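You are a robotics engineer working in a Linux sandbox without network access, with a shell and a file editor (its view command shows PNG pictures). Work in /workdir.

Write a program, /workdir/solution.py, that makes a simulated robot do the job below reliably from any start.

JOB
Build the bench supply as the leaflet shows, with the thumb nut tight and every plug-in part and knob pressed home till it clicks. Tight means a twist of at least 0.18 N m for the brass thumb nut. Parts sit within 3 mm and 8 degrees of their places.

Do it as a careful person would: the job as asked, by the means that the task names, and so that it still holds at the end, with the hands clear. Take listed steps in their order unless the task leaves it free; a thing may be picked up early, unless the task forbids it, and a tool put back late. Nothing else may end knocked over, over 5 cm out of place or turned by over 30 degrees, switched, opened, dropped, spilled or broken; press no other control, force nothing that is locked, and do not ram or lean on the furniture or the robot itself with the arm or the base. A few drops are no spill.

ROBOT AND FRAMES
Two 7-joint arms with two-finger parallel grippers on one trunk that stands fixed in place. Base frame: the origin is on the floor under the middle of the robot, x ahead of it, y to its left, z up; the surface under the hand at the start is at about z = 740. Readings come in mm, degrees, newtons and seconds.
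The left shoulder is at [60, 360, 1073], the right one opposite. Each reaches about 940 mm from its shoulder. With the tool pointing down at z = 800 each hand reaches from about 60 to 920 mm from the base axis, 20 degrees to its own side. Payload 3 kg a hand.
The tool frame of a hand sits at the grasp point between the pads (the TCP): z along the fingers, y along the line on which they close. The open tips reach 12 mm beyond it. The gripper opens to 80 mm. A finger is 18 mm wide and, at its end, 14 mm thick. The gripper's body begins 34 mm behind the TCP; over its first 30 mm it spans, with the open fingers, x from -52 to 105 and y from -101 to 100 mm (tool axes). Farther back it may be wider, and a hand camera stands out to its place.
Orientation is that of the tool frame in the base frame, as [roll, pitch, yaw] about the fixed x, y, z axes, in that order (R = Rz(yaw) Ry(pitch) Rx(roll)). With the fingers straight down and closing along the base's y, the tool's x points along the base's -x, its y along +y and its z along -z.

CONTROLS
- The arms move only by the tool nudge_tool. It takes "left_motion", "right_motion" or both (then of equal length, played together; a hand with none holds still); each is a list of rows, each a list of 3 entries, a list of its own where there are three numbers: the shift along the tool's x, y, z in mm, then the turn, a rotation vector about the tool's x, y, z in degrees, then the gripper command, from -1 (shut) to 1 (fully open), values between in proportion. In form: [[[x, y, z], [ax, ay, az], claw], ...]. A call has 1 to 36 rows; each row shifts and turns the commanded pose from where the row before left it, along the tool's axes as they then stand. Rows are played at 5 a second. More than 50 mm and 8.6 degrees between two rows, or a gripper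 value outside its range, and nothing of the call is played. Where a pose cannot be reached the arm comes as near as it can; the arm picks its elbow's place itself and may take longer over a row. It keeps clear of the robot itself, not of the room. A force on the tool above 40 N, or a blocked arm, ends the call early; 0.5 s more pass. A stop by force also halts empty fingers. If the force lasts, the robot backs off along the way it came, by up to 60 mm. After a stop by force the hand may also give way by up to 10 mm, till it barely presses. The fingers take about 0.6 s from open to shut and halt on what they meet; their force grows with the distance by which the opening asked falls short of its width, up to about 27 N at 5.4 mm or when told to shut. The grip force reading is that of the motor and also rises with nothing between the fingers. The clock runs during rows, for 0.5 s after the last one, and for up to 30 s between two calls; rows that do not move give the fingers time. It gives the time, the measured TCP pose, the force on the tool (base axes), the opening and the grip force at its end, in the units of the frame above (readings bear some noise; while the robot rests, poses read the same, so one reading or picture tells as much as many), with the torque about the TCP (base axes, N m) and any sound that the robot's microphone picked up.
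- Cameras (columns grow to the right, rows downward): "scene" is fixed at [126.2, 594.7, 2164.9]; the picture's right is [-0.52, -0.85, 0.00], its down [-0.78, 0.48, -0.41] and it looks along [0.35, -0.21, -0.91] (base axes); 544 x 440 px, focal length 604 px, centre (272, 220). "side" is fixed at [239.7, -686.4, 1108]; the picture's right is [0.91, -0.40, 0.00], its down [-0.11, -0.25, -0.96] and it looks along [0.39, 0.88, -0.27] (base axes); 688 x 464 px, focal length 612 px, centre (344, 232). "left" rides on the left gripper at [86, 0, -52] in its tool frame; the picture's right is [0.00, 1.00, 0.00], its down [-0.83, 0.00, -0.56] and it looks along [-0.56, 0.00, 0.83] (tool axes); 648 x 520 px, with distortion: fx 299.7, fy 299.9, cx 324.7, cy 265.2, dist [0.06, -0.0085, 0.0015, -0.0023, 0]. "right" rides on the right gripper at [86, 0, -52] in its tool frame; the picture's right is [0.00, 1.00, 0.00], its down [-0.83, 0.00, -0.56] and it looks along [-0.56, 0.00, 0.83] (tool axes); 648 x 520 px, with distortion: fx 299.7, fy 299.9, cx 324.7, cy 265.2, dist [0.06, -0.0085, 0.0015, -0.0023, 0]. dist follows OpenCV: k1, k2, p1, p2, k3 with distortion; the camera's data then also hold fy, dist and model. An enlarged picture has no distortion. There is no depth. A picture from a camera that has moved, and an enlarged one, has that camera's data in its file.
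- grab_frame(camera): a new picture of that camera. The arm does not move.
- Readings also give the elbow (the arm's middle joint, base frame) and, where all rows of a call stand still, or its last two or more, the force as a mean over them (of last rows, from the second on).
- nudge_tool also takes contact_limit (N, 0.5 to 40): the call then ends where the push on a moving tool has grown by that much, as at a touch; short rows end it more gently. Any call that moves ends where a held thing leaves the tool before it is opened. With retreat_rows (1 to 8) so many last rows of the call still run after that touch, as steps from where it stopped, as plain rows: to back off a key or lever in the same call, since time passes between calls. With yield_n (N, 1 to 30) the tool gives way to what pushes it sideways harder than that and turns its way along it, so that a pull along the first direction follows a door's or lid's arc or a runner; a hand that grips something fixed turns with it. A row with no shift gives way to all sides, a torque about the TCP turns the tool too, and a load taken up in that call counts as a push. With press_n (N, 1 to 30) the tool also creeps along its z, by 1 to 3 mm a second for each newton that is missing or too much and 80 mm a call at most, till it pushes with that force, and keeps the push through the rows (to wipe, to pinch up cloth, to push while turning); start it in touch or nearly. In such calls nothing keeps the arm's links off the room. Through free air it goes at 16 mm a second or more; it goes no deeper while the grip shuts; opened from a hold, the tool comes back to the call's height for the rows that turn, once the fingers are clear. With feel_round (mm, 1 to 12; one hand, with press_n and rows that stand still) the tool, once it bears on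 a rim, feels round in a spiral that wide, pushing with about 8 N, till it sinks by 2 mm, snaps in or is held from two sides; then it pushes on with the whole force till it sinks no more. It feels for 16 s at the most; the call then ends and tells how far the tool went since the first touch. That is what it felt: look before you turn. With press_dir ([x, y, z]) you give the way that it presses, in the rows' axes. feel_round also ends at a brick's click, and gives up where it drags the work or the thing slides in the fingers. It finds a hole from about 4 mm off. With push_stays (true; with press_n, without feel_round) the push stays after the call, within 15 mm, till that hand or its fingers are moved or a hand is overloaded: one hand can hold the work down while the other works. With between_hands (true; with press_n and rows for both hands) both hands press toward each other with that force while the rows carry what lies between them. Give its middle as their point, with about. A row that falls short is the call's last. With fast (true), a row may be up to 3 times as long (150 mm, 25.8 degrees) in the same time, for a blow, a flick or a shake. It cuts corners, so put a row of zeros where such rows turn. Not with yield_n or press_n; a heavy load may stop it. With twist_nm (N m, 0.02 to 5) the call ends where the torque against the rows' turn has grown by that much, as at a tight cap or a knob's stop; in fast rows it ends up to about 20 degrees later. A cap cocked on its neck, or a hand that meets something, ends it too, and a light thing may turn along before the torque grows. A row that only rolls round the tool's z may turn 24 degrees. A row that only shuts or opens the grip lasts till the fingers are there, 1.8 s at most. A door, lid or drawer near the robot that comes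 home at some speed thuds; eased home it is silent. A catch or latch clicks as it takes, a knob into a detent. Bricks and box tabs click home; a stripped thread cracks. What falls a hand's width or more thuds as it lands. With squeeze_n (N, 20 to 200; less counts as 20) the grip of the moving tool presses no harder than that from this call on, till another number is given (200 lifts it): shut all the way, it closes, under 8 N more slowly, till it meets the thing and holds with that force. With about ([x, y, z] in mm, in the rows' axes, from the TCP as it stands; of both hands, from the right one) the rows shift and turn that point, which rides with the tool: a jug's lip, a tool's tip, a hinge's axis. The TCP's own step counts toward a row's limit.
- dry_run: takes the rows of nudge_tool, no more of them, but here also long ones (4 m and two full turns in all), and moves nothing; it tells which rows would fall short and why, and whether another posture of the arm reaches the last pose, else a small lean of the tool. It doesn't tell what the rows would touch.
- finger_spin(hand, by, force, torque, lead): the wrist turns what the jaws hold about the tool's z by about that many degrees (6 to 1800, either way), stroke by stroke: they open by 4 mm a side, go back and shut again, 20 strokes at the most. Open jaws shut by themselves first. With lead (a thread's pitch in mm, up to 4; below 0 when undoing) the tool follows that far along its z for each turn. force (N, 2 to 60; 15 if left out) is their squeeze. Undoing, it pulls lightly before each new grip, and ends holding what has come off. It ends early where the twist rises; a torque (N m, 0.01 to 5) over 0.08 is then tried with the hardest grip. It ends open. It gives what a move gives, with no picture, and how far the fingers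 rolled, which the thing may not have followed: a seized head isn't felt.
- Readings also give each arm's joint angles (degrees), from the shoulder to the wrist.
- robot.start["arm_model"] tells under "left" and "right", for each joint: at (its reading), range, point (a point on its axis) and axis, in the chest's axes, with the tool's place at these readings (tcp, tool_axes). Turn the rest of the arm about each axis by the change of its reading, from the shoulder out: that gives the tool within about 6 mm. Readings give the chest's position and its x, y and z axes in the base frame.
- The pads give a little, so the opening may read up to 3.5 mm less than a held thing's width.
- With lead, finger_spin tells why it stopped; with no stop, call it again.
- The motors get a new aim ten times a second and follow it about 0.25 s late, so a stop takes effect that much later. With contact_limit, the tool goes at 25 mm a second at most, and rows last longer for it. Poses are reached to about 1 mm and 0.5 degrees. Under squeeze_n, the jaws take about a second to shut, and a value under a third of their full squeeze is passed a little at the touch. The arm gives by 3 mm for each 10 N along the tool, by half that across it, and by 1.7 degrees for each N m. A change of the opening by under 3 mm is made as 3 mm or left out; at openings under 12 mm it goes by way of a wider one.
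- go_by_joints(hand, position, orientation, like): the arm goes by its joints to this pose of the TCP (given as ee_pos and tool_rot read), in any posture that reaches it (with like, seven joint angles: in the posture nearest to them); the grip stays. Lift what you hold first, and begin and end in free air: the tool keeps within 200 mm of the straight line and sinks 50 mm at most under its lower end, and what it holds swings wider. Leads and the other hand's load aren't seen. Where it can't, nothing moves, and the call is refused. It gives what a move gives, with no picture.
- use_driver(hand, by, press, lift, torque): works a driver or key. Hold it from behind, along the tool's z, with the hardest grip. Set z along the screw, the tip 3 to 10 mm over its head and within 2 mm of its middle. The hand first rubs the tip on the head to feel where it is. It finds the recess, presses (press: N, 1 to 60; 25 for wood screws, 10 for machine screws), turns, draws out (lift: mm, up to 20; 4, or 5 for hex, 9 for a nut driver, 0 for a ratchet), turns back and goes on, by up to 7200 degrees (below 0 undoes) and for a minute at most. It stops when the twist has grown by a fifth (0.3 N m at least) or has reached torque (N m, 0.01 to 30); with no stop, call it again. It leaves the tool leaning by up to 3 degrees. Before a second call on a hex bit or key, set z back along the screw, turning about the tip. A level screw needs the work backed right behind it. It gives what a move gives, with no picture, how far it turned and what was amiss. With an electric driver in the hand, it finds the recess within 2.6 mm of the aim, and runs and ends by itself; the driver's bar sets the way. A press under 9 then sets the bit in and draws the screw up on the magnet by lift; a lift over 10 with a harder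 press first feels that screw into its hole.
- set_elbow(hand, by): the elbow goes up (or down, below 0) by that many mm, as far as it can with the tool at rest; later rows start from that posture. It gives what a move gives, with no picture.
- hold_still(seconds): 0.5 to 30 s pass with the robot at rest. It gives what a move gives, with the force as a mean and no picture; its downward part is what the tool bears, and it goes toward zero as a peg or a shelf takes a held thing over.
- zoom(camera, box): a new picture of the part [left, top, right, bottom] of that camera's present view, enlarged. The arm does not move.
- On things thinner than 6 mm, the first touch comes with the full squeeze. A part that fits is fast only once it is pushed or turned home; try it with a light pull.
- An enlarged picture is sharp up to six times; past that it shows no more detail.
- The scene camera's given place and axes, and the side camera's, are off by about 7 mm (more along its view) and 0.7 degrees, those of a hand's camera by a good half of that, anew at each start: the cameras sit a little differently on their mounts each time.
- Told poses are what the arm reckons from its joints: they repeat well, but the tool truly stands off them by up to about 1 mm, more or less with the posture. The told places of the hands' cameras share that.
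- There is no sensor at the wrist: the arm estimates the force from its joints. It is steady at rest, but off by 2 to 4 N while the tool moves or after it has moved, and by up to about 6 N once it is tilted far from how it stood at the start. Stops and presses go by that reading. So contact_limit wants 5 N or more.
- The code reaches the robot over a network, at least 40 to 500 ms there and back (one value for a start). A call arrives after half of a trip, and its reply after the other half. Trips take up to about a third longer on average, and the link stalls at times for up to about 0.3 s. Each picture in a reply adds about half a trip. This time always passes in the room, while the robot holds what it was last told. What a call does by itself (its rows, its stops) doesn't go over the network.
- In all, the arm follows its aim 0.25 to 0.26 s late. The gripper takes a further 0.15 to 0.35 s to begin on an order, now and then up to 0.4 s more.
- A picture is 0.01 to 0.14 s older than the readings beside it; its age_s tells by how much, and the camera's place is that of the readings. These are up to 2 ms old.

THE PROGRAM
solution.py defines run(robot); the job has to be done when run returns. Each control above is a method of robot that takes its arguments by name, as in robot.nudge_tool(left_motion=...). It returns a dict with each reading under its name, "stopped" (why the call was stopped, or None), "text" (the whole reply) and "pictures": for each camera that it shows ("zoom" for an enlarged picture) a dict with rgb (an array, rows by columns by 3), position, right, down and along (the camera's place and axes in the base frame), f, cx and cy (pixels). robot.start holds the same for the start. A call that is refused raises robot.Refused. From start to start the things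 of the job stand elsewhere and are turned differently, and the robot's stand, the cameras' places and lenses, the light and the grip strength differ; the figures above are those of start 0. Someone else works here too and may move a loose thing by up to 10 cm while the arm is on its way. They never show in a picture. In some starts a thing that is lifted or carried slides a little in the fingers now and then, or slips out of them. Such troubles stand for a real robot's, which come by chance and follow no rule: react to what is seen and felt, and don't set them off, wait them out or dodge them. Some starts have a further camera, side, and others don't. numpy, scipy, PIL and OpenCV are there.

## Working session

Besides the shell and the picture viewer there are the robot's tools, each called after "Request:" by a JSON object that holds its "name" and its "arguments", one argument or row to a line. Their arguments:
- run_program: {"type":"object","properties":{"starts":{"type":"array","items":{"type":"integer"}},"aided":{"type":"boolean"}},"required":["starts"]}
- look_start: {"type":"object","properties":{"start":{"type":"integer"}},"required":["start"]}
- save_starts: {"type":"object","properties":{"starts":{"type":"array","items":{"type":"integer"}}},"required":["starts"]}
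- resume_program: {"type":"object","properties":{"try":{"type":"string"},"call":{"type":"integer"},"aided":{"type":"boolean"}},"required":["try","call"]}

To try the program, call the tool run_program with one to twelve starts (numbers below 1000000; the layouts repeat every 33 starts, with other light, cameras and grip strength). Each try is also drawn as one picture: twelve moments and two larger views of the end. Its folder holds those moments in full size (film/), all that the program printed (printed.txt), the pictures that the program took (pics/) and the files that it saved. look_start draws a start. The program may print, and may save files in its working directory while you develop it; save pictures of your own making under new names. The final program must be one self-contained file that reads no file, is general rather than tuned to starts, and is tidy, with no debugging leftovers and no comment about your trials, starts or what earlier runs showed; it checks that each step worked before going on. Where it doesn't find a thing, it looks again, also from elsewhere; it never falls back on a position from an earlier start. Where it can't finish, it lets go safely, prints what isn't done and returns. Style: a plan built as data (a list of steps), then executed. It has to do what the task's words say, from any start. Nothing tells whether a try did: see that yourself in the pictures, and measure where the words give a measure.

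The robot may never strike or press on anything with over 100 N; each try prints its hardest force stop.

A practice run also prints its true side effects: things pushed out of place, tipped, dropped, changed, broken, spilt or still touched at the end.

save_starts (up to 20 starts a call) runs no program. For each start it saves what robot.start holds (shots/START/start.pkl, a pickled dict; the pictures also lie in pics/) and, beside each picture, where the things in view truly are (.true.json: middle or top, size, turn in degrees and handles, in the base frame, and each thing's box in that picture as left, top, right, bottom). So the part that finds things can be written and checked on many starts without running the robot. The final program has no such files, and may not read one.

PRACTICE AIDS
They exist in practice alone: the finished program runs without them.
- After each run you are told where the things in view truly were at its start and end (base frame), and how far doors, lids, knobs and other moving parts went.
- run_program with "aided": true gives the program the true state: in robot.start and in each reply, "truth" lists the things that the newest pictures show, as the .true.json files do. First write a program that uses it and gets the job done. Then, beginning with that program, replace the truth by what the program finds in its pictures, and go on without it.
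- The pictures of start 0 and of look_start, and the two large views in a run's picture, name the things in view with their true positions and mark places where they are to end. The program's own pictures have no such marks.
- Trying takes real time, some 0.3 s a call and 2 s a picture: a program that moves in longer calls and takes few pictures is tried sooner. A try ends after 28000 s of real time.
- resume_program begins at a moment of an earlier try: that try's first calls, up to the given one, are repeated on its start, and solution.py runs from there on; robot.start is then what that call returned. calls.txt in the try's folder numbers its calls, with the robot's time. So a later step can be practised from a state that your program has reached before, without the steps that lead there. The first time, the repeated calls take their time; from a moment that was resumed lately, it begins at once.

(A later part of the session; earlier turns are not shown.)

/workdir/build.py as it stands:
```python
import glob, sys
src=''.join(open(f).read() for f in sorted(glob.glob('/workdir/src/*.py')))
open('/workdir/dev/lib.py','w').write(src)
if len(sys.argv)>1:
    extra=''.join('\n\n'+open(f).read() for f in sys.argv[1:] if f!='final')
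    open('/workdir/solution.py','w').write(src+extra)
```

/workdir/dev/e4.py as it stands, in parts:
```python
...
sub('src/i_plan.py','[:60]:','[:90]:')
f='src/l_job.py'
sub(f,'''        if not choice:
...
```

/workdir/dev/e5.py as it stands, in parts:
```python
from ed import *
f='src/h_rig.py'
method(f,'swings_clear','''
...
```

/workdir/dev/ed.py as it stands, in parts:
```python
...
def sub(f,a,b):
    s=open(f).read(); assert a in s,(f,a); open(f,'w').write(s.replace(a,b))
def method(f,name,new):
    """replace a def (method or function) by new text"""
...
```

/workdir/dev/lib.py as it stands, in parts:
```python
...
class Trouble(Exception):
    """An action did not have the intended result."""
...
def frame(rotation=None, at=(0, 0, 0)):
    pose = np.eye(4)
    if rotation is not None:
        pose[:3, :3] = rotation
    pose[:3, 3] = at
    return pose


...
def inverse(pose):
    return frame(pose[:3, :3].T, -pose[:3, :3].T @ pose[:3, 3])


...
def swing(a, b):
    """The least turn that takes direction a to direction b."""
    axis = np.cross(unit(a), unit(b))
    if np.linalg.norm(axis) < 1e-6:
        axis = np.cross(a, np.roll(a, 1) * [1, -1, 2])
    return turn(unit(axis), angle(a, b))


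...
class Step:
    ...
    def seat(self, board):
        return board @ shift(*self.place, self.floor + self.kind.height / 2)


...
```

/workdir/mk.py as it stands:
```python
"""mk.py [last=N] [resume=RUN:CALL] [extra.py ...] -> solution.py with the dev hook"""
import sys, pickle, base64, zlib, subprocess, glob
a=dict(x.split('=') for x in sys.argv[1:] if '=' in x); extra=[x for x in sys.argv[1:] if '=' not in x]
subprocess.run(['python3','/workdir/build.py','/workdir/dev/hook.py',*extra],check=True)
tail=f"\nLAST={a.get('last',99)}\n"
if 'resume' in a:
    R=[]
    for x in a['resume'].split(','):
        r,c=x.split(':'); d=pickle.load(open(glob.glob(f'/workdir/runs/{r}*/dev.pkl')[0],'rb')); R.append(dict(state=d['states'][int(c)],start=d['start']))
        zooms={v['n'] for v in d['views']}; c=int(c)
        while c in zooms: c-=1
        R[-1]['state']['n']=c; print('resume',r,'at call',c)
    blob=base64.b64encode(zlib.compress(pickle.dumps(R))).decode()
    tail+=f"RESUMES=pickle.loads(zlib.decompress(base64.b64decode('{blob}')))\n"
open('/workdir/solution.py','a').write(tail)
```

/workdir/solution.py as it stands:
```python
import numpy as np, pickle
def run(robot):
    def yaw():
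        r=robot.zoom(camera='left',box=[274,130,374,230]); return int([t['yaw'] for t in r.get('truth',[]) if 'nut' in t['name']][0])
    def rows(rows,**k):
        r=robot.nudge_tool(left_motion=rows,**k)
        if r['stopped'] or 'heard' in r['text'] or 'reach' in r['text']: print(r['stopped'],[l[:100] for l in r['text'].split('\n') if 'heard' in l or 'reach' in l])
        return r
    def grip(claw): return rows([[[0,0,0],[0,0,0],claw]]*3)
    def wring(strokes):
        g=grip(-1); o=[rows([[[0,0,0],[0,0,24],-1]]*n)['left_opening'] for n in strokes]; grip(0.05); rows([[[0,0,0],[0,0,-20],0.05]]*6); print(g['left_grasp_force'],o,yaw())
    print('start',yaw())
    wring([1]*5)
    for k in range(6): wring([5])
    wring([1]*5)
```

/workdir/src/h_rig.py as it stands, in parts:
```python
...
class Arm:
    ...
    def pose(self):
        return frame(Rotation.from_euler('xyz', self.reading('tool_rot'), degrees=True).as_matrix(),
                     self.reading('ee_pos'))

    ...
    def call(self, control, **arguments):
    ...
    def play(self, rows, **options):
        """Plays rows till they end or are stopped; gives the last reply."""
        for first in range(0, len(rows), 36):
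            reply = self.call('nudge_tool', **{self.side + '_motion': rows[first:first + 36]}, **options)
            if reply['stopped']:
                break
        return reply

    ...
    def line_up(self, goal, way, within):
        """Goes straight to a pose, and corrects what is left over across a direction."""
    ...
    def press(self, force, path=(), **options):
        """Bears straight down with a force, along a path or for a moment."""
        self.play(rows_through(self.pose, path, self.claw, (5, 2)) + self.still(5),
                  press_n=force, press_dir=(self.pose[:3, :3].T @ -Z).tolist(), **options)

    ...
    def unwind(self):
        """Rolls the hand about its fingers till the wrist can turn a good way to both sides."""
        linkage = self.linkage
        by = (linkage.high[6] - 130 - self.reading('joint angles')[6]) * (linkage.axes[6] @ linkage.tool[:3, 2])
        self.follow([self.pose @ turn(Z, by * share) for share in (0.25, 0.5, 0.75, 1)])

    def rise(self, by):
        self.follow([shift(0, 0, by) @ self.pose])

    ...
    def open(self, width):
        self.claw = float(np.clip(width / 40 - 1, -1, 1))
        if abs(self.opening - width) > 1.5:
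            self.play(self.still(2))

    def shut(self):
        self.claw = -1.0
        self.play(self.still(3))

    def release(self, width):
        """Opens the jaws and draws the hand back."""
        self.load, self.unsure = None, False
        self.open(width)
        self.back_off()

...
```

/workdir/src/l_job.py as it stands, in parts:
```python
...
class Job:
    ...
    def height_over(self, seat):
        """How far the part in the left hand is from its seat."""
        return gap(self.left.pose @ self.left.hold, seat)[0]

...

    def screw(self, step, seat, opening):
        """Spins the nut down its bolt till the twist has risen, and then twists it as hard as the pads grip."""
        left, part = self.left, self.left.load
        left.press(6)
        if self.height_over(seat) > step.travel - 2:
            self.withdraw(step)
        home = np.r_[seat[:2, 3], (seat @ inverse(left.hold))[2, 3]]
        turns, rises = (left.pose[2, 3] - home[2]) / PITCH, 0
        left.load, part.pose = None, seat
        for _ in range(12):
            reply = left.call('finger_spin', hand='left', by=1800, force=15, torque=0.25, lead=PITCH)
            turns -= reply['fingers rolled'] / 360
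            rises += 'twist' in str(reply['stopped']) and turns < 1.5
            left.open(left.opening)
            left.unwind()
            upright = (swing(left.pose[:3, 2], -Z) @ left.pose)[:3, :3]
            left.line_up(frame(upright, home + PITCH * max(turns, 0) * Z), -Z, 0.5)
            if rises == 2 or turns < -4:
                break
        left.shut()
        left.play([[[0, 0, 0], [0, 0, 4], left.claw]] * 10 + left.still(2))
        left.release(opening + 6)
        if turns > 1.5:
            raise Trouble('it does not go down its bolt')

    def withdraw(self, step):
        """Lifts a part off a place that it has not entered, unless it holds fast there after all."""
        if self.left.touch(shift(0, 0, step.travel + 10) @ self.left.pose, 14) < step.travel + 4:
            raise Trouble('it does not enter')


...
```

Request:
{"name": "resume_program", "arguments": {
  "try": "024_start5",
  "call": 138,
  "aided": true
}}

```text
start 5: the program ran to its end; ended at 505 s after 49 calls; force stops 0; side effects: none; picture: runs/030_start5/film.png
truly, at the start (base frame, mm): supply chassis middle [608.0, 299.0, 786.0], turned -179.0 degrees; ring transformer middle [763.0, 638.0, 766.0], turned -14.0 degrees; clamp disc middle [610.0, 672.0, 746.0], turned 76.0 degrees; brass thumb nut middle [670.0, 459.0, 759.0], turned 36.0 degrees; finned regulator middle [778.0, -146.0, 763.0], turned 8.0 degrees; finned regulator middle [729.0, 71.0, 763.0], turned 52.0 degrees; fan cassette middle [580.0, -103.0, 761.0], turned 98.0 degrees; square rectifier middle [494.0, 522.0, 760.0], turned 97.0 degrees; blue capacitor middle [787.0, 558.0, 763.0], turned 95.0 degrees; blue capacitor middle [606.0, 432.0, 763.0], turned -178.0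 degrees; blue capacitor middle [443.0, 347.0, 751.0], turned 92.0 degrees; blue capacitor middle [463.0, 575.0, 751.0], turned 111.0 degrees; orange relay middle [774.0, -5.0, 762.0], turned 50.0 degrees; orange relay middle [760.0, -86.0, 762.0], turned 1.0 degrees; red blade fuse middle [841.0, 471.0, 745.0], turned -62.0 degrees; blue blade fuse middle [757.0, 710.0, 745.0], turned 61.0 degrees
truly, at the end (base frame, mm): supply chassis middle [608.0, 298.0, 786.0], turned -180.0 degrees; ring transformer middle [711.0, 239.0, 782.0], turned 69.0 degrees; clamp disc middle [711.0, 239.0, 802.0], turned 131.0 degrees; brass thumb nut middle [711.0, 239.0, 815.0], turned -42.0 degrees; finned regulator middle [778.0, -146.0, 763.0], turned 8.0 degrees; finned regulator middle [729.0, 71.0, 763.0], turned 52.0 degrees; fan cassette middle [580.0, -103.0, 761.0], turned -153.0 degrees; square rectifier middle [494.0, 522.0, 760.0], turned 97.0 degrees; blue capacitor middle [787.0, 558.0, 763.0], turned 94.0 degrees; blue capacitor middle [606.0, 432.0, 763.0], turned -178.0 degrees; blue capacitor middle [443.0, 347.0, 751.0], turned 92.0 degrees; blue capacitor middle [463.0, 575.0, 751.0], turned 111.0 degrees; orange relay middle [774.0, -5.0, 762.0], turned 41.0 degrees; orange relay middle [760.0, -86.0, 762.0], turned -32.0 degrees; red blade fuse middle [841.0, 471.0, 745.0], turned -62.0 degrees; blue blade fuse middle [757.0, 710.0, 745.0], turned 61.0 degrees
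start -29
40.3 [26.6, 27.3, 27.3, 26.8, 26.6] -40
40.0 [26.6] -40
39.5 [26.6] -40
39.7 [26.6] -41
39.4 [26.6] -41
39.7 [26.6] -41
39.4 [26.4] -41
39.9 [26.8, 27.3, 27.1, 26.8, 26.6] -42
```

```bash
cd /workdir && python3 - <<'E'
import sys; sys.path.insert(0,'dev')
from ed import *
sub('src/h_rig.py','''    def rise(self, by):''','''    def wring(self, *strokes):
        """Rolls the shut jaws briskly by so many rows in each stroke, and lets go; gives their openings meanwhile."""
        width, openings = self.opening, []
        self.shut()
        for count in strokes:
            self.play([[[0, 0, 0], [0, 0, 24], self.claw]] * count)
            openings.append(self.opening)
        self.open(width)
        self.unwind()
        return openings

    def rise(self, by):''')
method('src/l_job.py','screw','''
    def screw(self, step, seat, opening):
        """Spins the nut down its bolt, and twists it on till the hardest grip rides over its corners."""
        left, part = self.left, self.left.load
        left.press(6)
        if self.height_over(seat) > step.travel - 2:
            self.withdraw(step)
        home = np.r_[seat[:2, 3], (seat @ inverse(left.hold))[2, 3]]
        turns, tight = (left.pose[2, 3] - home[2]) / PITCH, False
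        left.load, part.pose = None, seat
        for _ in range(10):
            reply = left.call('finger_spin', hand='left', by=1800, force=15, torque=0.25, lead=PITCH)
            turns -= reply['fingers rolled'] / 360
            left.open(left.opening)
            left.unwind()
            upright = (swing(left.pose[:3, 2], -Z) @ left.pose)[:3, :3]
            left.line_up(frame(upright, home + PITCH * max(turns, 0) * Z), -Z, 0.5)
            tight = turns < 1.5 and np.ptp(left.wring(1, 1, 1, 1, 1)) > 0.3
            if tight or turns < -6:
                break
        for _ in range(3 * tight):
            left.wring(5)
        left.release(opening + 6)
        if not tight:
            raise Trouble('it does not get tight')
''')
E
python3 mk.py resume=024_start16:1094,024_start6:900
```

```text
resume 024_start16 at call 1093Traceback (most recent call last):
  File "/workdir/mk.py", line 9, in <module>
    r,c=x.split(':'); d=pickle.load(open(glob.glob(f'/workdir/runs/{r}*/dev.pkl')[0],'rb')); R.append(dict(state=d['states'][int(c)],start=d['start']))
                                                                                                                 ~~~~~~~~~~~^^^^^^^^
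KeyError: 900
```

```bash
cd /workdir && python3 mk.py resume=024_start16:1094 && (cd /tmp && python3 -c "import runpy; runpy.run_path('/workdir/solution.py')") && echo ok
```

```text
resume 024_start16 at call 1093
ok
```

Request:
{"name": "resume_program", "arguments": {
  "try": "024_start16",
  "call": 1093,
  "aided": true
}}

```text
start 16: the program ran to its end; ended at 2765 s after 149 calls; force stops 0; side effects: supply knob red is still touched; picture: runs/031_start16/film.png
truly, at the start (base frame, mm): supply chassis middle [616.0, 244.0, 786.0], turned -90.0 degrees; ring transformer middle [605.0, 622.0, 766.0], turned 25.0 degrees; clamp disc middle [856.0, 648.0, 746.0], turned -7.0 degrees; brass thumb nut middle [503.0, 579.0, 759.0], turned -19.0 degrees; finned regulator middle [526.0, 66.0, 763.0], turned 73.0 degrees; finned regulator middle [608.0, -147.0, 763.0], turned 116.0 degrees; fan cassette middle [452.0, 33.0, 749.0], turned 64.0 degrees; square rectifier middle [454.0, 501.0, 748.0], turned 110.0 degrees; blue capacitor middle [700.0, 465.0, 763.0], turned -10.0 degrees; blue capacitor middle [663.0, 680.0, 751.0], turned -19.0 degrees; blue capacitor middle [611.0, 695.0, 751.0], turned -46.0 degrees; blue capacitor middle [442.0, 303.0, 751.0], turned -94.0 degrees; orange relay middle [818.0, -43.0, 750.0], turned 12.0 degrees; orange relay middle [491.0, -120.0, 762.0], turned -179.0 degrees; red blade fuse middle [516.0, 666.0, 745.0], turned -26.0 degrees; blue blade fuse middle [755.0, 224.0, 757.0], turned 57.0 degrees
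truly, at the end (base frame, mm): supply chassis middle [616.0, 244.0, 786.0], turned -90.0 degrees; ring transformer middle [675.0, 348.0, 782.0], turned 75.0 degrees; clamp disc middle [675.0, 348.0, 802.0], turned 16.0 degrees; brass thumb nut middle [676.0, 347.0, 815.0], turned -31.0 degrees; finned regulator middle [676.0, 264.0, 788.0], turned -90.0 degrees; finned regulator middle [676.0, 199.0, 788.0], turned 90.0 degrees; fan cassette middle [676.0, 133.0, 801.0], turned 90.0 degrees; square rectifier middle [610.0, 362.0, 776.0], turned -90.0 degrees; blue capacitor middle [614.0, 277.0, 786.0], turned -139.0 degrees; blue capacitor middle [388.0, 93.0, 751.0], turned 83.0 degrees; blue capacitor middle [365.0, 67.0, 751.0], turned -68.0 degrees; blue capacitor middle [614.0, 316.0, 787.0], turned 142.0 degrees; orange relay middle [610.0, 158.0, 785.0], turned -90.0 degrees; orange relay middle [609.0, 119.0, 786.0], turned -90.0 degrees; red blade fuse middle [395.0, 122.0, 745.0], turned -56.0 degrees; blue blade fuse middle [551.0, 332.0, 788.0], turned -90.0 degrees
[1235] !! Stopped, as no red knob is to be seen. Not done: red knob, white knob
[1242] real 2813s, 62 pictures
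```

```bash
cd /workdir; ls; wc -l src/*; tail -n 30 runs/031_start16/log.txt | cut -c1-220
```

```text
build.py
dev
mk.py
pics
runs
shots
solution.py
src
start0
   101 src/a_head.py
   153 src/b_shape.py
   160 src/c_things.py
    69 src/d_arm.py
   249 src/e_view.py
   266 src/f_find.py
   140 src/g_room.py
   277 src/h_rig.py
   331 src/i_plan.py
    45 src/j_steps.py
   222 src/k_look.py
   349 src/l_job.py
  2362 total
[1204]    go_by_joints left n0  t2671 p[617.4 525.  980.3] r[ 179.7  -15.1 -179.8] F[0.7 0.4 1.2] q[-14  19   0 104  -4  71 -13] o28.2 g0.1  
[1206]    go_by_joints left n0  t2674 p[618.1 306.2 980.3] r[-179.8  -14.9  180. ] F[-0.5  0.8  1.1] q[  4  15   0 108   1  70   4] o28.2 g0.2  
[1207] find 1/1 2s: red knob 0.30 [388. 125. 751.] t91
[1208]    go_by_joints left n0  t2680 p[608.7 254.8 963. ] r[180.  -19.2 133. ] F[0.4 0.1 2.3] q[ 14  17  -1 109 -10  69 -27] o28.2 g0.2  
[1210]    go_by_joints left n0  t2684 p[604.1 240.2 963.5] r[ 179.8  -19.3 -156.8] F[0.5 1.2 0.9] q[ 10  17  -1 109  11  70  27] o28.2 g0.0  
[1211] find 0/1 0s: 
[1211] find 0/1 17s: 
[1212]    go_by_joints left n0  t2705 p[379.4 570.1 990.4] r[-180.     0.1  179.9] F[-0.5  1.6  1.2] q[-33 -22   0 155   0  47 -33] o28.2 g0.1  
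[1213]    go_by_joints right n0  t2708 p[ 546.5 -248.8  946.1] r[179.8 -15.  180. ] F[ 0.7 -1.2 -1.2] q[ 10   8   1 124   3  61   9] o21.9 g23.5  
[1215]    go_by_joints right n0  t2711 p[546.5 -18.9 945.9] r[ 179.9  -14.9 -179.9] F[ 1.1 -1.9  0.3] q[ 30  22   2 104   8  65  28] o21.8 g23.2  
[1217]    go_by_joints right n0  t2715 p[715.9 -67.7 946.6] r[ 179.9  -14.9 -179.8] F[ 2.5 -1.   0. ] q[22 48  0 60  6 84 20] o21.9 g22.8  
[1219]    go_by_joints right n0  t2718 p[ 716.  -247.8  946.5] r[-179.8  -14.9  179.8] F[ 1.  -0.7  0.2] q[ 9 36  0 81  2 76  8] o21.4 g22.9  
[1221]    go_by_joints right n0  t2721 p[ 583.1 -423.1 1015.4] r[ 178.    -7.3 -179.9] F[ 2.9 -1.9 -0.5] q[ -1   4  -5 120   1  62  -8] o21.4 g23.3  
[1222]    go_by_joints right n0  t2723 p[ 379.8 -500.   990.8] r[ 180.     0.  -179.7] F[ 1.5 -1.2  0.7] q[-24 -29   0 160   0  48 -24] o21.4 g22.7  
[1223]    go_by_joints left n0  t2727 p[548.7 186.1 940.8] r[-179.9  -15.1  180. ] F[0.2 0.4 0.6] q[ 16  12   1 120   5  61  15] o28.2 g0.1  
[1225]    go_by_joints left n0  t2730 p[548.3 404.4 940.2] r[-179.9  -15.1  179.9] F[0.3 0.7 1. ] q[ -3   8  -1 126  -1  60  -4] o28.2 g0.0  
[1227]    go_by_joints left n0  t2732 p[548.  585.  940.6] r[-179.7  -15.1 -180. ] F[-0.2 -0.2  1. ] q[-21  15  -1 116  -5  62 -19] o28.2 g0.0  
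[1229]    go_by_joints left n0  t2736 p[665.2 599.7 949.5] r[-179.9  -15.   180. ] F[-0.5  1.6  0.9] q[-19  33   0  86  -4  74 -18] o28.2 g0.0  
[1230]    go_by_joints left n0  t2738 p[747.6 585.8 940.2] r[-179.9  -15.1  179.9] F[-0.7 -0.2  1.9] q[-16  51   0  56  -4  86 -16] o28.2 g0.1  
[1232]    go_by_joints left n0  t2741 p[747.6 435.2 940. ] r[-180.   -15.   179.9] F[-1.8  0.3  1.7] q[-5 43  0 71 -1 80 -5] o28.2 g0.1  
[1234]    go_by_joints left n0  t2744 p[748.4 216.5 939.8] r[-179.9  -15.1  180. ] F[-1.4 -0.1  0.6] q[10 46  0 66  2 82 10] o28.2 g0.0  
[1235] find 1/1 2s: red knob 0.41 [393. 128. 753.] t66
[1235] !! Stopped, as no red knob is to be seen. Not done: red knob, white knob
[1235] == finish red knob real 2783s
[1236]    go_by_joints left n0  t2750 p[ 624.7  466.5 1011.6] r[-177.5   -7.  -180. ] F[-2.2  1.   1.7] q[ -9  11  -1 110   1  64 -11] o28.2 g0.0  
[1237]    go_by_joints left n0  t2753 p[379.7 569.9 990.3] r[-179.9    0.2 -180. ] F[0.1 1.7 0.8] q[-33 -22   0 155   0  47 -33] o28.2 g0.0  
[1238]    go_by_joints left n0  t2756 p[563.4 245.8 936.2] r[-180.    -4.2 -179.8] F[-1.5  0.1  1.3] q[ 12   7   0 130   1  46  11] o28.2 g0.1  
[1240]    go_by_joints left n0  t2760 p[596.4 194.6 935.9] r[ 179.9   -4.  -110. ] F[-0.8  1.4  2.1] q[ 15  12   0 123   5  44  82] o28.2 g0.1  
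[1242]    go_by_joints left n0  t2765 p[380.2 570.2 990.6] r[-179.8   -0.1 -179.7] F[-0.5  1.3  2.2] q[-33 -22   0 154   0  47 -33] o28.2 g0.0  
[1242] real 2813s, 62 pictures
```

```bash
cd /workdir; cat src/a_head.py src/b_shape.py src/c_things.py src/d_arm.py
```

```text
"""Builds the bench supply that the leaflet shows.

The hand cameras are calibrated on the board, and parts are found by matching solid models to
pictures. Parts that lie on their side are righted by passing them from the right hand to the
left, which fits everything. The job is the list PLAN; each step is checked before the next.
Units: mm, degrees, newtons. A pose is a 4 x 4 matrix.
"""
import itertools
from contextlib import suppress
from dataclasses import dataclass
from functools import cache, cached_property

import cv2
import numpy as np
from scipy.optimize import least_squares
from scipy.spatial import ConvexHull, KDTree
from scipy.spatial.transform import Rotation


class Trouble(Exception):
    """An action did not have the intended result."""


class Missing(Exception):
    """A step cannot be done."""


# ---------------------------------------------------------------- poses

X, Y, Z = np.eye(3)


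def unit(v):
    v = np.asarray(v, float)
    return v / (np.linalg.norm(v, axis=-1, keepdims=True) + 1e-12)


def frame(rotation=None, at=(0, 0, 0)):
    pose = np.eye(4)
    if rotation is not None:
        pose[:3, :3] = rotation
    pose[:3, 3] = at
    return pose


def shift(*by):
    return frame(at=np.ravel(by))


def turn(axis, degrees):
    return frame(cv2.Rodrigues(np.radians(degrees) * np.asarray(axis, float))[0])


def nudged(step):
    """The pose given by three shifts and a rotation vector."""
    return shift(step[:3]) @ turn(step[3:], 1)


def inverse(pose):
    return frame(pose[:3, :3].T, -pose[:3, :3].T @ pose[:3, 3])


def step_of(pose):
    """The three shifts and the rotation vector of a pose."""
    return np.r_[pose[:3, 3], Rotation.from_matrix(pose[:3, :3]).as_rotvec(degrees=True)]


def gap(a, b):
    """Distance and angle between two poses."""
    step = step_of(inverse(a) @ b)
    return np.linalg.norm(step[:3]), np.linalg.norm(step[3:])


def carry(pose, points):
    return np.asarray(points, float) @ pose[:3, :3].T + pose[:3, 3]


def angle(a, b):
    return np.degrees(np.arccos(np.clip(unit(a) @ unit(b), -1, 1)))


def swing(a, b):
    """The least turn that takes direction a to direction b."""
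    axis = np.cross(unit(a), unit(b))
    if np.linalg.norm(axis) < 1e-6:
        axis = np.cross(a, np.roll(a, 1) * [1, -1, 2])
    return turn(unit(axis), angle(a, b))


def heading(pose):
    return np.degrees(np.arctan2(pose[1, 0], pose[0, 0]))


DOWN = turn(Y, 180)


def pointing(yaw, lean=0):
    """The tool pointing down, turned by yaw; a positive lean raises its camera."""
    return turn(Z, yaw) @ turn(Y, lean) @ DOWN


# ---------------------------------------------------------------- shapes

@dataclass
class Solid:
    """A convex piece of a shape. Its paint names a colour of PAINTS, if it has a telling one."""
    corners: np.ndarray
    paint: str = None
    bevel: float = 0.0
    outlined: bool = True

    def moved(self, pose):
        return Solid(carry(pose, self.corners), self.paint, self.bevel, self.outlined)


def cuboid(size, at=(0, 0, 0), paint=None, **more):
    signs = np.array(list(itertools.product((-0.5, 0.5), repeat=3)))
    return Solid(signs * size + at, paint, **more)


def lathed(profile, paint=None, at=(0, 0, 0), sides=28, **more):
    """A solid of revolution about z, from (radius, height) pairs."""
    around = np.arange(sides) * 2 * np.pi / sides
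    rings = [np.c_[r * np.cos(around), r * np.sin(around), np.full(sides, z)] for r, z in profile]
    return Solid(np.vstack(rings) + at, paint, **more)


def drum(radius, low, high, paint=None, **more):
    return lathed([(radius, low), (radius, high)], paint, **more)


def spread(amounts):
    """Deals samples out to items by their amounts: each sample's item and its place in 0..1."""
    ends = np.cumsum(amounts)
    marks = np.arange(0.5, ends[-1])
    item = np.searchsorted(ends, marks)
    return item, (ends[item] - marks) / np.asarray(amounts)[item]


def rescaled(weights, total):
    return total * weights / weights.sum()


def draw(weights, count):
    return spread(rescaled(weights, count))[0]


def directions_all_round(count):
    index = np.arange(count) + 0.5
    height, around = 1 - 2 * index / count, index * 2.399963
    return np.c_[np.sqrt(1 - height ** 2) * np.cos(around), np.sqrt(1 - height ** 2) * np.sin(around), height]


DIRECTIONS = directions_all_round(240)


class Shape:
    """Convex solids, sampled along their edges and over their faces."""

    def __init__(self, solids, edge_step=2.0, face_step=3.0):
        self.solids = solids
        self.corners = np.vstack([solid.corners for solid in solids])
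        self.middle = (self.corners.min(0) + self.corners.max(0)) / 2
        self.size = np.ptp(self.corners, axis=0)
        hulls = [ConvexHull(solid.corners) for solid in solids]
        self.planes = [np.unique(hull.equations.round(4), axis=0) for hull in hulls]
        edges, faces = [], []
        for number, (solid, hull) in enumerate(zip(solids, hulls)):
            samples = self.sample_faces(solid, hull, face_step)
            faces.append(samples[self.exposed(samples[:, :3], number)])
            if solid.outlined:
                samples = self.sample_edges(solid, hull, edge_step)
                samples = samples[self.exposed(samples[:, :3], number)]
                samples[:, :3] -= 0.29 * solid.bevel * (samples[:, 6:9] + samples[:, 9:12])
                edges.append(samples)
        self.edge, self.along, self.left, self.right = np.split(np.vstack(edges).astype(np.float32), 4, axis=1)
        self.crease = (self.left * self.right).sum(1) < 0.8
        faces = np.vstack(faces).astype(np.float32)
        self.face, self.normal, self.paint = faces[:, :3], faces[:, 3:6], faces[:, 6].astype(int)
        self.surface = np.vstack([self.face[self.normal[:, 2] > -0.99], self.edge])
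        self.main_paint = np.bincount(self.paint).argmax()
        self.patch, self.aspects = face_step ** 2, {}

    @staticmethod
    def sample_faces(solid, hull, step):
        a, b, c = hull.points[hull.simplices].transpose(1, 0, 2)
        item, place = spread(np.linalg.norm(np.cross(b - a, c - a), axis=1) / 2 / step ** 2)
        out, across = np.sqrt(place)[:, None], (np.arange(len(item)) * 0.618034 % 1)[:, None]
        points = a[item] + out * ((b - a)[item] + across * (c - b)[item])
        paint = list(PAINTS).index(solid.paint) if solid.paint else len(PAINTS)
        return np.c_[points, hull.equations[item, :3], np.full(len(item), paint)]

    @staticmethod
    def sample_edges(solid, hull, step):
        normals = hull.equations[:, :3]
        lines = np.array([np.r_[hull.points[np.delete(simplex, k)].ravel(), normals[i], normals[j]]
                          for i, simplex in enumerate(hull.simplices)
                          for k, j in enumerate(hull.neighbors[i])
                          if j > i and normals[i] @ normals[j] < 0.9999])
        run = lines[:, 3:6] - lines[:, :3]
        item, place = spread(np.linalg.norm(run, axis=1) / step)
        return np.c_[lines[item, :3] + place[:, None] * run[item], unit(run)[item], lines[item, 6:]]

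    def exposed(self, points, own):
        outside = np.ones(len(points), bool)
        for number, planes in enumerate(self.planes):
            if number != own:
                outside &= (points @ planes[:, :3].T + planes[:, 3]).max(1) > 0.02
        return outside

    def unblocked(self, points, eye):
        """Which points the shape itself does not hide from an eye."""
        free = np.ones(len(points), bool)
        for planes in self.planes:
            start = points @ planes[:, :3].T + planes[:, 3]
            rate = planes[:, :3] @ eye + planes[:, 3] - start
            crossing = -start / np.where(abs(rate) < 1e-9, 1e-9, rate)
            enter = np.where(rate <= -1e-9, crossing, 0).max(1).clip(0)
            leave = np.where(rate > -1e-9, crossing, 1).min(1)
            free &= (leave - enter) * np.linalg.norm(eye - points, axis=1) < 1.0
        return free

    def edges_from(self, eye, wanted=None):
        """The edge samples that show from an eye, and which of them lie on the outline."""
        sight = unit(eye - self.edge)
        left, right = (sight * self.left).sum(1), (sight * self.right).sum(1)
        outline = (left > 0) != (right > 0)
        shown = np.flatnonzero(outline | self.crease & (left > 0))
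        if wanted:
            shown = shown[wanted(self.edge[shown])]
        shown = shown[self.unblocked(self.edge[shown], eye)]
        return shown, outline[shown]

    def aspect(self, number):
        """As seen from one of DIRECTIONS: samples of the edges and of the faces that show, points
        just outside the outline, and a measure of how much shows."""
        if number not in self.aspects:
            toward = DIRECTIONS[number]
            eye = self.middle + toward * 4 * self.size.max()
            shown, outline = self.edges_from(eye)
            edges = shown[draw(1 + outline, 90)] if len(shown) else np.zeros(90, int)
            area = (unit(eye - self.face) * self.normal).sum(1).clip(0)
            facing = draw(area, 420)
            faces = facing[self.unblocked(self.face[facing], eye)]
            plane = swing(Z, toward)[:3, :2]
            flat = (self.corners - self.middle) @ plane
            ring = ConvexHull(flat).vertices
            side, place = spread(rescaled(np.linalg.norm(flat[ring] - flat[np.roll(ring, 1)], axis=1), 40))
            start, end = np.roll(ring, 1)[side], ring[side]
            outward = unit(flat[end] - flat[start])[:, ::-1] * [1, -1] @ plane.T
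            halo = self.corners[start] + place[:, None] * (self.corners[end] - self.corners[start]) + 3 * outward
            self.aspects[number] = (edges, faces[draw(np.ones(len(faces)), 140)], halo.astype(np.float32),
                                    np.sqrt(area.sum() * len(faces) / 420 * len(shown)) * self.patch)
        return self.aspects[number]


# ---------------------------------------------------------------- things

@dataclass
class Paint:
    """Ranges of hue, saturation and light (the bench has 1), and how unlike the bench it looks."""
    hue: tuple
    saturation: tuple
    light: tuple = (0, 99)
    contrast: float = 1.0


ANY_HUE = (-360, 360)
BENCH = Paint((195, 232), (0.22, 0.46), (0.5, 99))
PAINTS = {
    'red': Paint((-20, 9), (0.3, 2)),
    'orange': Paint((9, 31), (0.3, 2), (0.65, 99)),
    'copper': Paint((10, 36), (0.4, 2)),
    'yellow': Paint((33, 66), (0.3, 2)),
    'brass': Paint((30, 66), (0.3, 2)),
    'gold': Paint((-20, 70), (-1, 2), (0.7, 99), 0.5),
    'green': Paint((110, 165), (0.25, 2), (0.55, 99)),
    'blue': Paint((205, 245), (0.48, 2)),
    'black': Paint(ANY_HUE, (-1, 0.21), (0, 0.95), 0.7),
    'grey': Paint(ANY_HUE, (-1, 0.21), (0, 1.5), 0.7),
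    'silver': Paint(ANY_HUE, (-1, 0.21), (0.6, 99), 0.15),
    'white': Paint(ANY_HUE, (-1, 0.23), (1.1, 99), 0.4),
    'laminate': Paint((100, 175), (0.14, 2)),
    'paper': Paint(ANY_HUE, (-1, 0.22), (0.6, 99)),
}


def block(x, y, low, high, paint=None, at=(0, 0), **more):
    return cuboid((x, y, high - low), (*at, (low + high) / 2), paint, **more)


def ring_solids():
    arc = [(19.9 + 8.3 * np.sin(a), 8.3 * (1 - np.cos(a))) for a in np.radians([0, 22, 45, 68, 90])]
    return [lathed(arc + [(r, 28.3 - z) for r, z in arc], 'copper'), drum(28.3, 9, 19, 'yellow')]


def regulator_solids():
    fins = [block(1.4, 22, 2.5, 40, 'silver', (side * x, 0))
            for side in (-1, 1) for x in (7.3, 11.3, 15.3, 19.3)]
    return fins + [block(40, 22, 0, 2.5, 'silver'), block(38, 4.4, 2.5, 40, 'silver'),
                   block(10, 12, 9, 24.5, 'black')]


def fuse_solids(paint):
    blades = [block(0.9, 8, 0, 11.2, 'silver', (0, y)) for y in (-9, 9)]
    return blades + [block(9.2, 29.4, 11.2, 30.2, paint, bevel=0.8), block(10.4, 30.4, 30.2, 32.3, paint, bevel=0.6)]


def terminal_solids():
    holes = [block(4.4, 14.1, 12, 17, 'black', (x, 0)) for x in (-7, 0, 7)]
    screws = [drum(2.1, 22, 23.3, 'silver', at=(x, 0, 0), sides=12) for x in (-7, 0, 7)]
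    return [block(22.1, 14, 0, 23, 'green', bevel=0.8)] + holes + screws


def knob_solids(paint):
    return [drum(11, 0, 14.2, paint), lathed([(10.9, 14.2), (10.9, 17), (9.8, 18.2)], paint),
            drum(3.4, -0.05, 1, 'black')]


class Kind:
    """A sort of part. Its frame is at its middle, with z up as it sits on the board.

    turns is in how many ways it fits when turned about z. grips are where the jaws may take it:
    (direction in degrees from x, width, half the breadth of the face, its lowest and highest z)."""

    def __init__(self, name, solids, turns, grips):
        self.name, self.height = name, max(solid.corners[:, 2].max() for solid in solids)
        self.shape = Shape([solid.moved(shift(0, 0, -self.height / 2)) for solid in solids], 1, 2)
        self.round = turns > 4
        self.turns = np.array([turn(Z, 360 * k / turns) for k in range(turns)])
        self.grips = [(*grip[:3], grip[3] - self.height / 2, grip[4] - self.height / 2) for grip in grips]
        rim = self.shape.corners[ConvexHull(self.shape.corners).vertices]
        self.rim = np.vstack([rim[::len(rim) // 40 + 1], self.shape.edge[draw(np.ones(len(self.shape.edge)), 60)]])
        self.radius = np.linalg.norm(rim, axis=1).max()

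    def rests_on(self, rest):
        """Whether the part stays put when it is set down turned like this."""
        points = carry(rest, self.shape.surface)
        foot = points[points[:, 2] < points[:, 2].min() + 1.2]
        return np.ptp(foot[:, :2], axis=0).min() > 0.26 * np.ptp(points[:, 2])


def fuse(paint):
    return Kind(paint + ' fuse', fuse_solids(paint), 2, [(0, 10, 14, 12, 32), (90, 30, 4.4, 12, 32)])


def knob(paint):
    return Kind(paint + ' knob', knob_solids(paint), 24, [(0, 22, 2, 0, 17)])


RING = Kind('ring transformer', ring_solids(), 24, [(0, 56, 2, 6, 22)])
DISC = Kind('clamp disc', [drum(23.05, 0, 2.3, 'black'), drum(11.1, 2.3, 11.3, 'black'), drum(3.5, -0.05, 11.35)],
            24, [(0, 22, 2, 3, 11.3), (0, 46, 2, 0, 2.3)])
NUT = Kind('thumb nut', [drum(8, 0, 4.4, 'brass'), drum(13.3, 4.4, 15, 'brass'), drum(3.7, -0.05, 15.05)],
           24, [(0, 27.6, 2, 5, 15)])
FAN = Kind('fan', [block(17.7, 53.9, 0, 59.6, 'black'), block(17.5, 54.1, 59.6, 63.9, 'orange', bevel=0.8)],
           2, [(0, 18, 27, 0, 64), (90, 54, 9, 0, 64)])
REGULATOR = Kind('regulator', regulator_solids(), 2, [(0, 40, 11, 0, 40), (90, 22, 20, 0, 40)])
CAPACITOR = Kind('capacitor', [lathed([(10.2, 0), (11, 0.9), (11, 35.1), (10, 36.1)], 'blue'),
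                               drum(11.06, 27.05, 29.7, 'gold'), drum(7.9, 35, 36.15, 'silver')],
                 24, [(0, 22, 2, 1, 35)])
RECTIFIER = Kind('rectifier', [block(28.25, 28.25, 0, 16, 'silver', bevel=1), block(24.9, 24.9, 15, 16.2, 'grey'),
                               drum(4, 15, 16.3, 'silver')], 4, [(0, 28, 14, 0, 16)])
RELAY = Kind('relay', [block(20, 26, 0, 4.8, 'black', bevel=0.4), block(20, 26, 4.8, 33.9, 'orange', bevel=0.8)],
             2, [(0, 20, 13, 0, 34), (90, 26, 10, 0, 34)])
RED_FUSE, BLUE_FUSE, YELLOW_FUSE = fuse('red'), fuse('blue'), fuse('yellow')
TERMINAL = Kind('terminal', terminal_solids(), 2, [(0, 22, 7, 0, 23), (90, 14, 11, 0, 23)])
RED_KNOB, WHITE_KNOB = knob('red'), knob('white')


def walled(u, v, x, y, high, paint=None, wall=3.0):
    """A socket: four walls round a pocket."""
    return [solid for side in (-1, 1) for solid in (
        block(wall, y, 0, high, paint, (u + side * (x - wall) / 2, v)),
        block(x - 2 * wall, wall, 0, high, paint, (u, v + side * (y - wall) / 2)))]


def fittings():
    """What stands on the empty board; its frame has x to the right and y to the back."""
    solids = [lathed([(3, 13), (3, 50), (1.6, 52)], at=(-103, 60, 0)),
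              lathed([(7.8, 0), (7.8, 9.5), (5, 13)], 'black', at=(-103, 60, 0))]
    solids += walled(112, 60, 25, 61, 10, 'black') + walled(-118, -6, 35, 35, 5, 'paper')
    solids += [drum(14.5, 0, 7, at=(u, -2, 0)) for u in (-72, -32, 8, 48)]
    solids += [block(12.3, 37, 0, 13, 'black', (u, -64)) for u in (-122, -88, -54)]
    for regulator, relay, terminal, pot in ((-20, 87, -10, 80), (45, 125, 34, 122)):
        solids += walled(regulator, 60, 47, 29, 8, 'black') + walled(relay, -6, 27, 33, 8, 'black')
        solids += walled(terminal, -66, 29, 21, 8)
        solids += [block(14.8, 14.8, 0, 8.7, None, (pot, -66)),
                   lathed([(2.9, 8.7), (2.9, 17.5), (1.5, 21)], at=(pot, -66, 0))]
    return solids


FITTINGS = fittings()
BOARD = Shape([block(286, 196, -1.6, 0, 'laminate'), block(292, 202, -16, -1.6, outlined=False)] + FITTINGS, 3, 4)
STANDS = [block(37, 12.3, 0, 13, 'black', (-103, y)) for y in (204, 280, 356)]
MAT = Shape([block(300, 800, -12, 0, bevel=1.5)] + STANDS, 5, 4)
TABLE_TOP = block(680, 1157, -13, -12, at=(-30, -11.5))
SILL = Shape([block(60, 1100, 85, 150, at=(368, 0))], 12, 16)
WALLS = (385, 605)
LEAFLET_ON_MAT = shift(241, -12, 121) @ turn(Y, 30)
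LEAFLET_FOOT = block(190, 426, -1, 6).moved(turn(Y, -30) @ shift(18, 0, -130))
LEAFLET = Shape([block(2, 424, -149, 149, 'paper')], 6, 8)


def finger_solids(opening):
    """The two pads and then the rest of the fingers, in the tool's frame."""
    def link(side, *sections):
        return np.array([(sign * x, side * (opening / 2 + y), z)
                         for x, near, far, z in sections for sign in (-1, 1) for y in (near, far)])
    pads = [Solid(link(side, (8.8, 0, 9, -5.8), (8.8, 0, 9, 9.4)), 'black') for side in (-1, 1)]
    return pads + [Solid(link(side, *sections), outlined=False) for side in (-1, 1) for sections in (
        [(8.6, 9, 14.5, -5.8), (8.6, 9, 13, 9.2)],
        [(8.6, 9, 15, -5.8), (10.5, 19, 27, -22)],
        [(10.5, 11, 27, -22), (10.5, 11, 27, -42)])]
# ---------------------------------------------------------------- arms

class Linkage:
    """An arm's kinematics, to foresee what it reaches and in which posture."""

    def __init__(self, model, chest):
        self.zero = np.array(model['at'], float)
        self.low, self.high = np.array(model['range'], float).T
        self.points = carry(chest, model['point'])
        self.axes = unit(model['axis']) @ chest[:3, :3].T
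        self.tool = chest @ frame(Rotation.from_matrix(np.transpose(model['tool_axes'])).as_matrix(),
                                  model['tcp'])

    def forward(self, joints):
        """The tool's pose, and a point and the axis of each joint."""
        moved, points, axes = np.eye(4), [], []
        for point, axis, by in zip(self.points, self.axes, joints - self.zero):
            points.append(moved[:3, :3] @ point + moved[:3, 3])
            axes.append(moved[:3, :3] @ axis)
            joint = turn(axis, by)
            joint[:3, 3] = point - joint[:3, :3] @ point
            moved = moved @ joint
        return moved @ self.tool, np.array(points), np.array(axes)

    def slack(self, joints):
        return np.minimum(joints - self.low, self.high - joints)

    def descend(self, goal, joints, ease=0.6):
        """Joint angles for a pose, near the given ones; ease draws the elbow up and off the limits."""
        joints = np.array(joints, float)
        low, high = np.minimum(self.low + 4, joints), np.maximum(self.high - 4, joints)
        for _ in range(60):
            pose, points, axes = self.forward(joints)
            spin = cv2.Rodrigues(goal[:3, :3] @ pose[:3, :3].T)[0].ravel()
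            miss = np.r_[(goal[:3, 3] - pose[:3, 3]) / 300, spin]
            jacobian = np.vstack([np.cross(axes, pose[:3, 3] - points).T / 300, axes.T])
            spread = jacobian.T @ np.linalg.inv(jacobian @ jacobian.T + 1e-3 * np.eye(6))
            wish = np.maximum(self.low + 20 - joints, 0) - np.maximum(joints - self.high + 20, 0)
            wish[2] -= 0.25 * joints[2]
            free = np.linalg.svd(jacobian)[2][-1]
            step = np.degrees(spread @ miss) + ease * free * (free @ wish)
            step *= min(1, 20 / (abs(step).max() + 1e-9))
            before, joints = joints, np.clip(joints + step, low, high)
            if abs(joints - before).max() < 0.08:
                break
        return joints if np.linalg.norm(miss) < 0.005 else None

    def solve(self, goal, near=None):
        """The most comfortable posture for a pose, or None if it is out of reach."""
        if near is not None:
            return self.descend(goal, near)
        wrist = goal[:3, 3] - 210 * goal[:3, 2] - self.points[0]
        if np.linalg.norm(wrist) > 830:
            return None
        bearing = np.degrees(np.arctan2(wrist[1], wrist[0])) * self.axes[0, 2]
        seed = np.array([bearing, 10, 0, 120, 0, 50, 0.0])
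        pose, _, axes = self.forward(seed)
        roll = (heading(goal) - heading(pose)) * np.sign(axes[6, 2])
        rolls = [r for r in roll + 360 * np.arange(-2, 3) if self.low[6] - 50 < r < self.high[6] + 50]
        found = [self.descend(goal, np.r_[seed[:6], np.clip(r, self.low[6] + 8, self.high[6] - 8)])
                 for r in rolls]
        return min((q for q in found if q is not None), key=self.strain, default=None)

    def strain(self, joints):
        """How near a posture comes to the limits, the stretch and a low elbow; 0 is easy."""
        cramp = np.maximum(1 - self.slack(joints) / 22, 0).sum()
        return cramp + max(68 - joints[3], 0) / 28 + max(abs(joints[2]) - 30, 0) / 40
```

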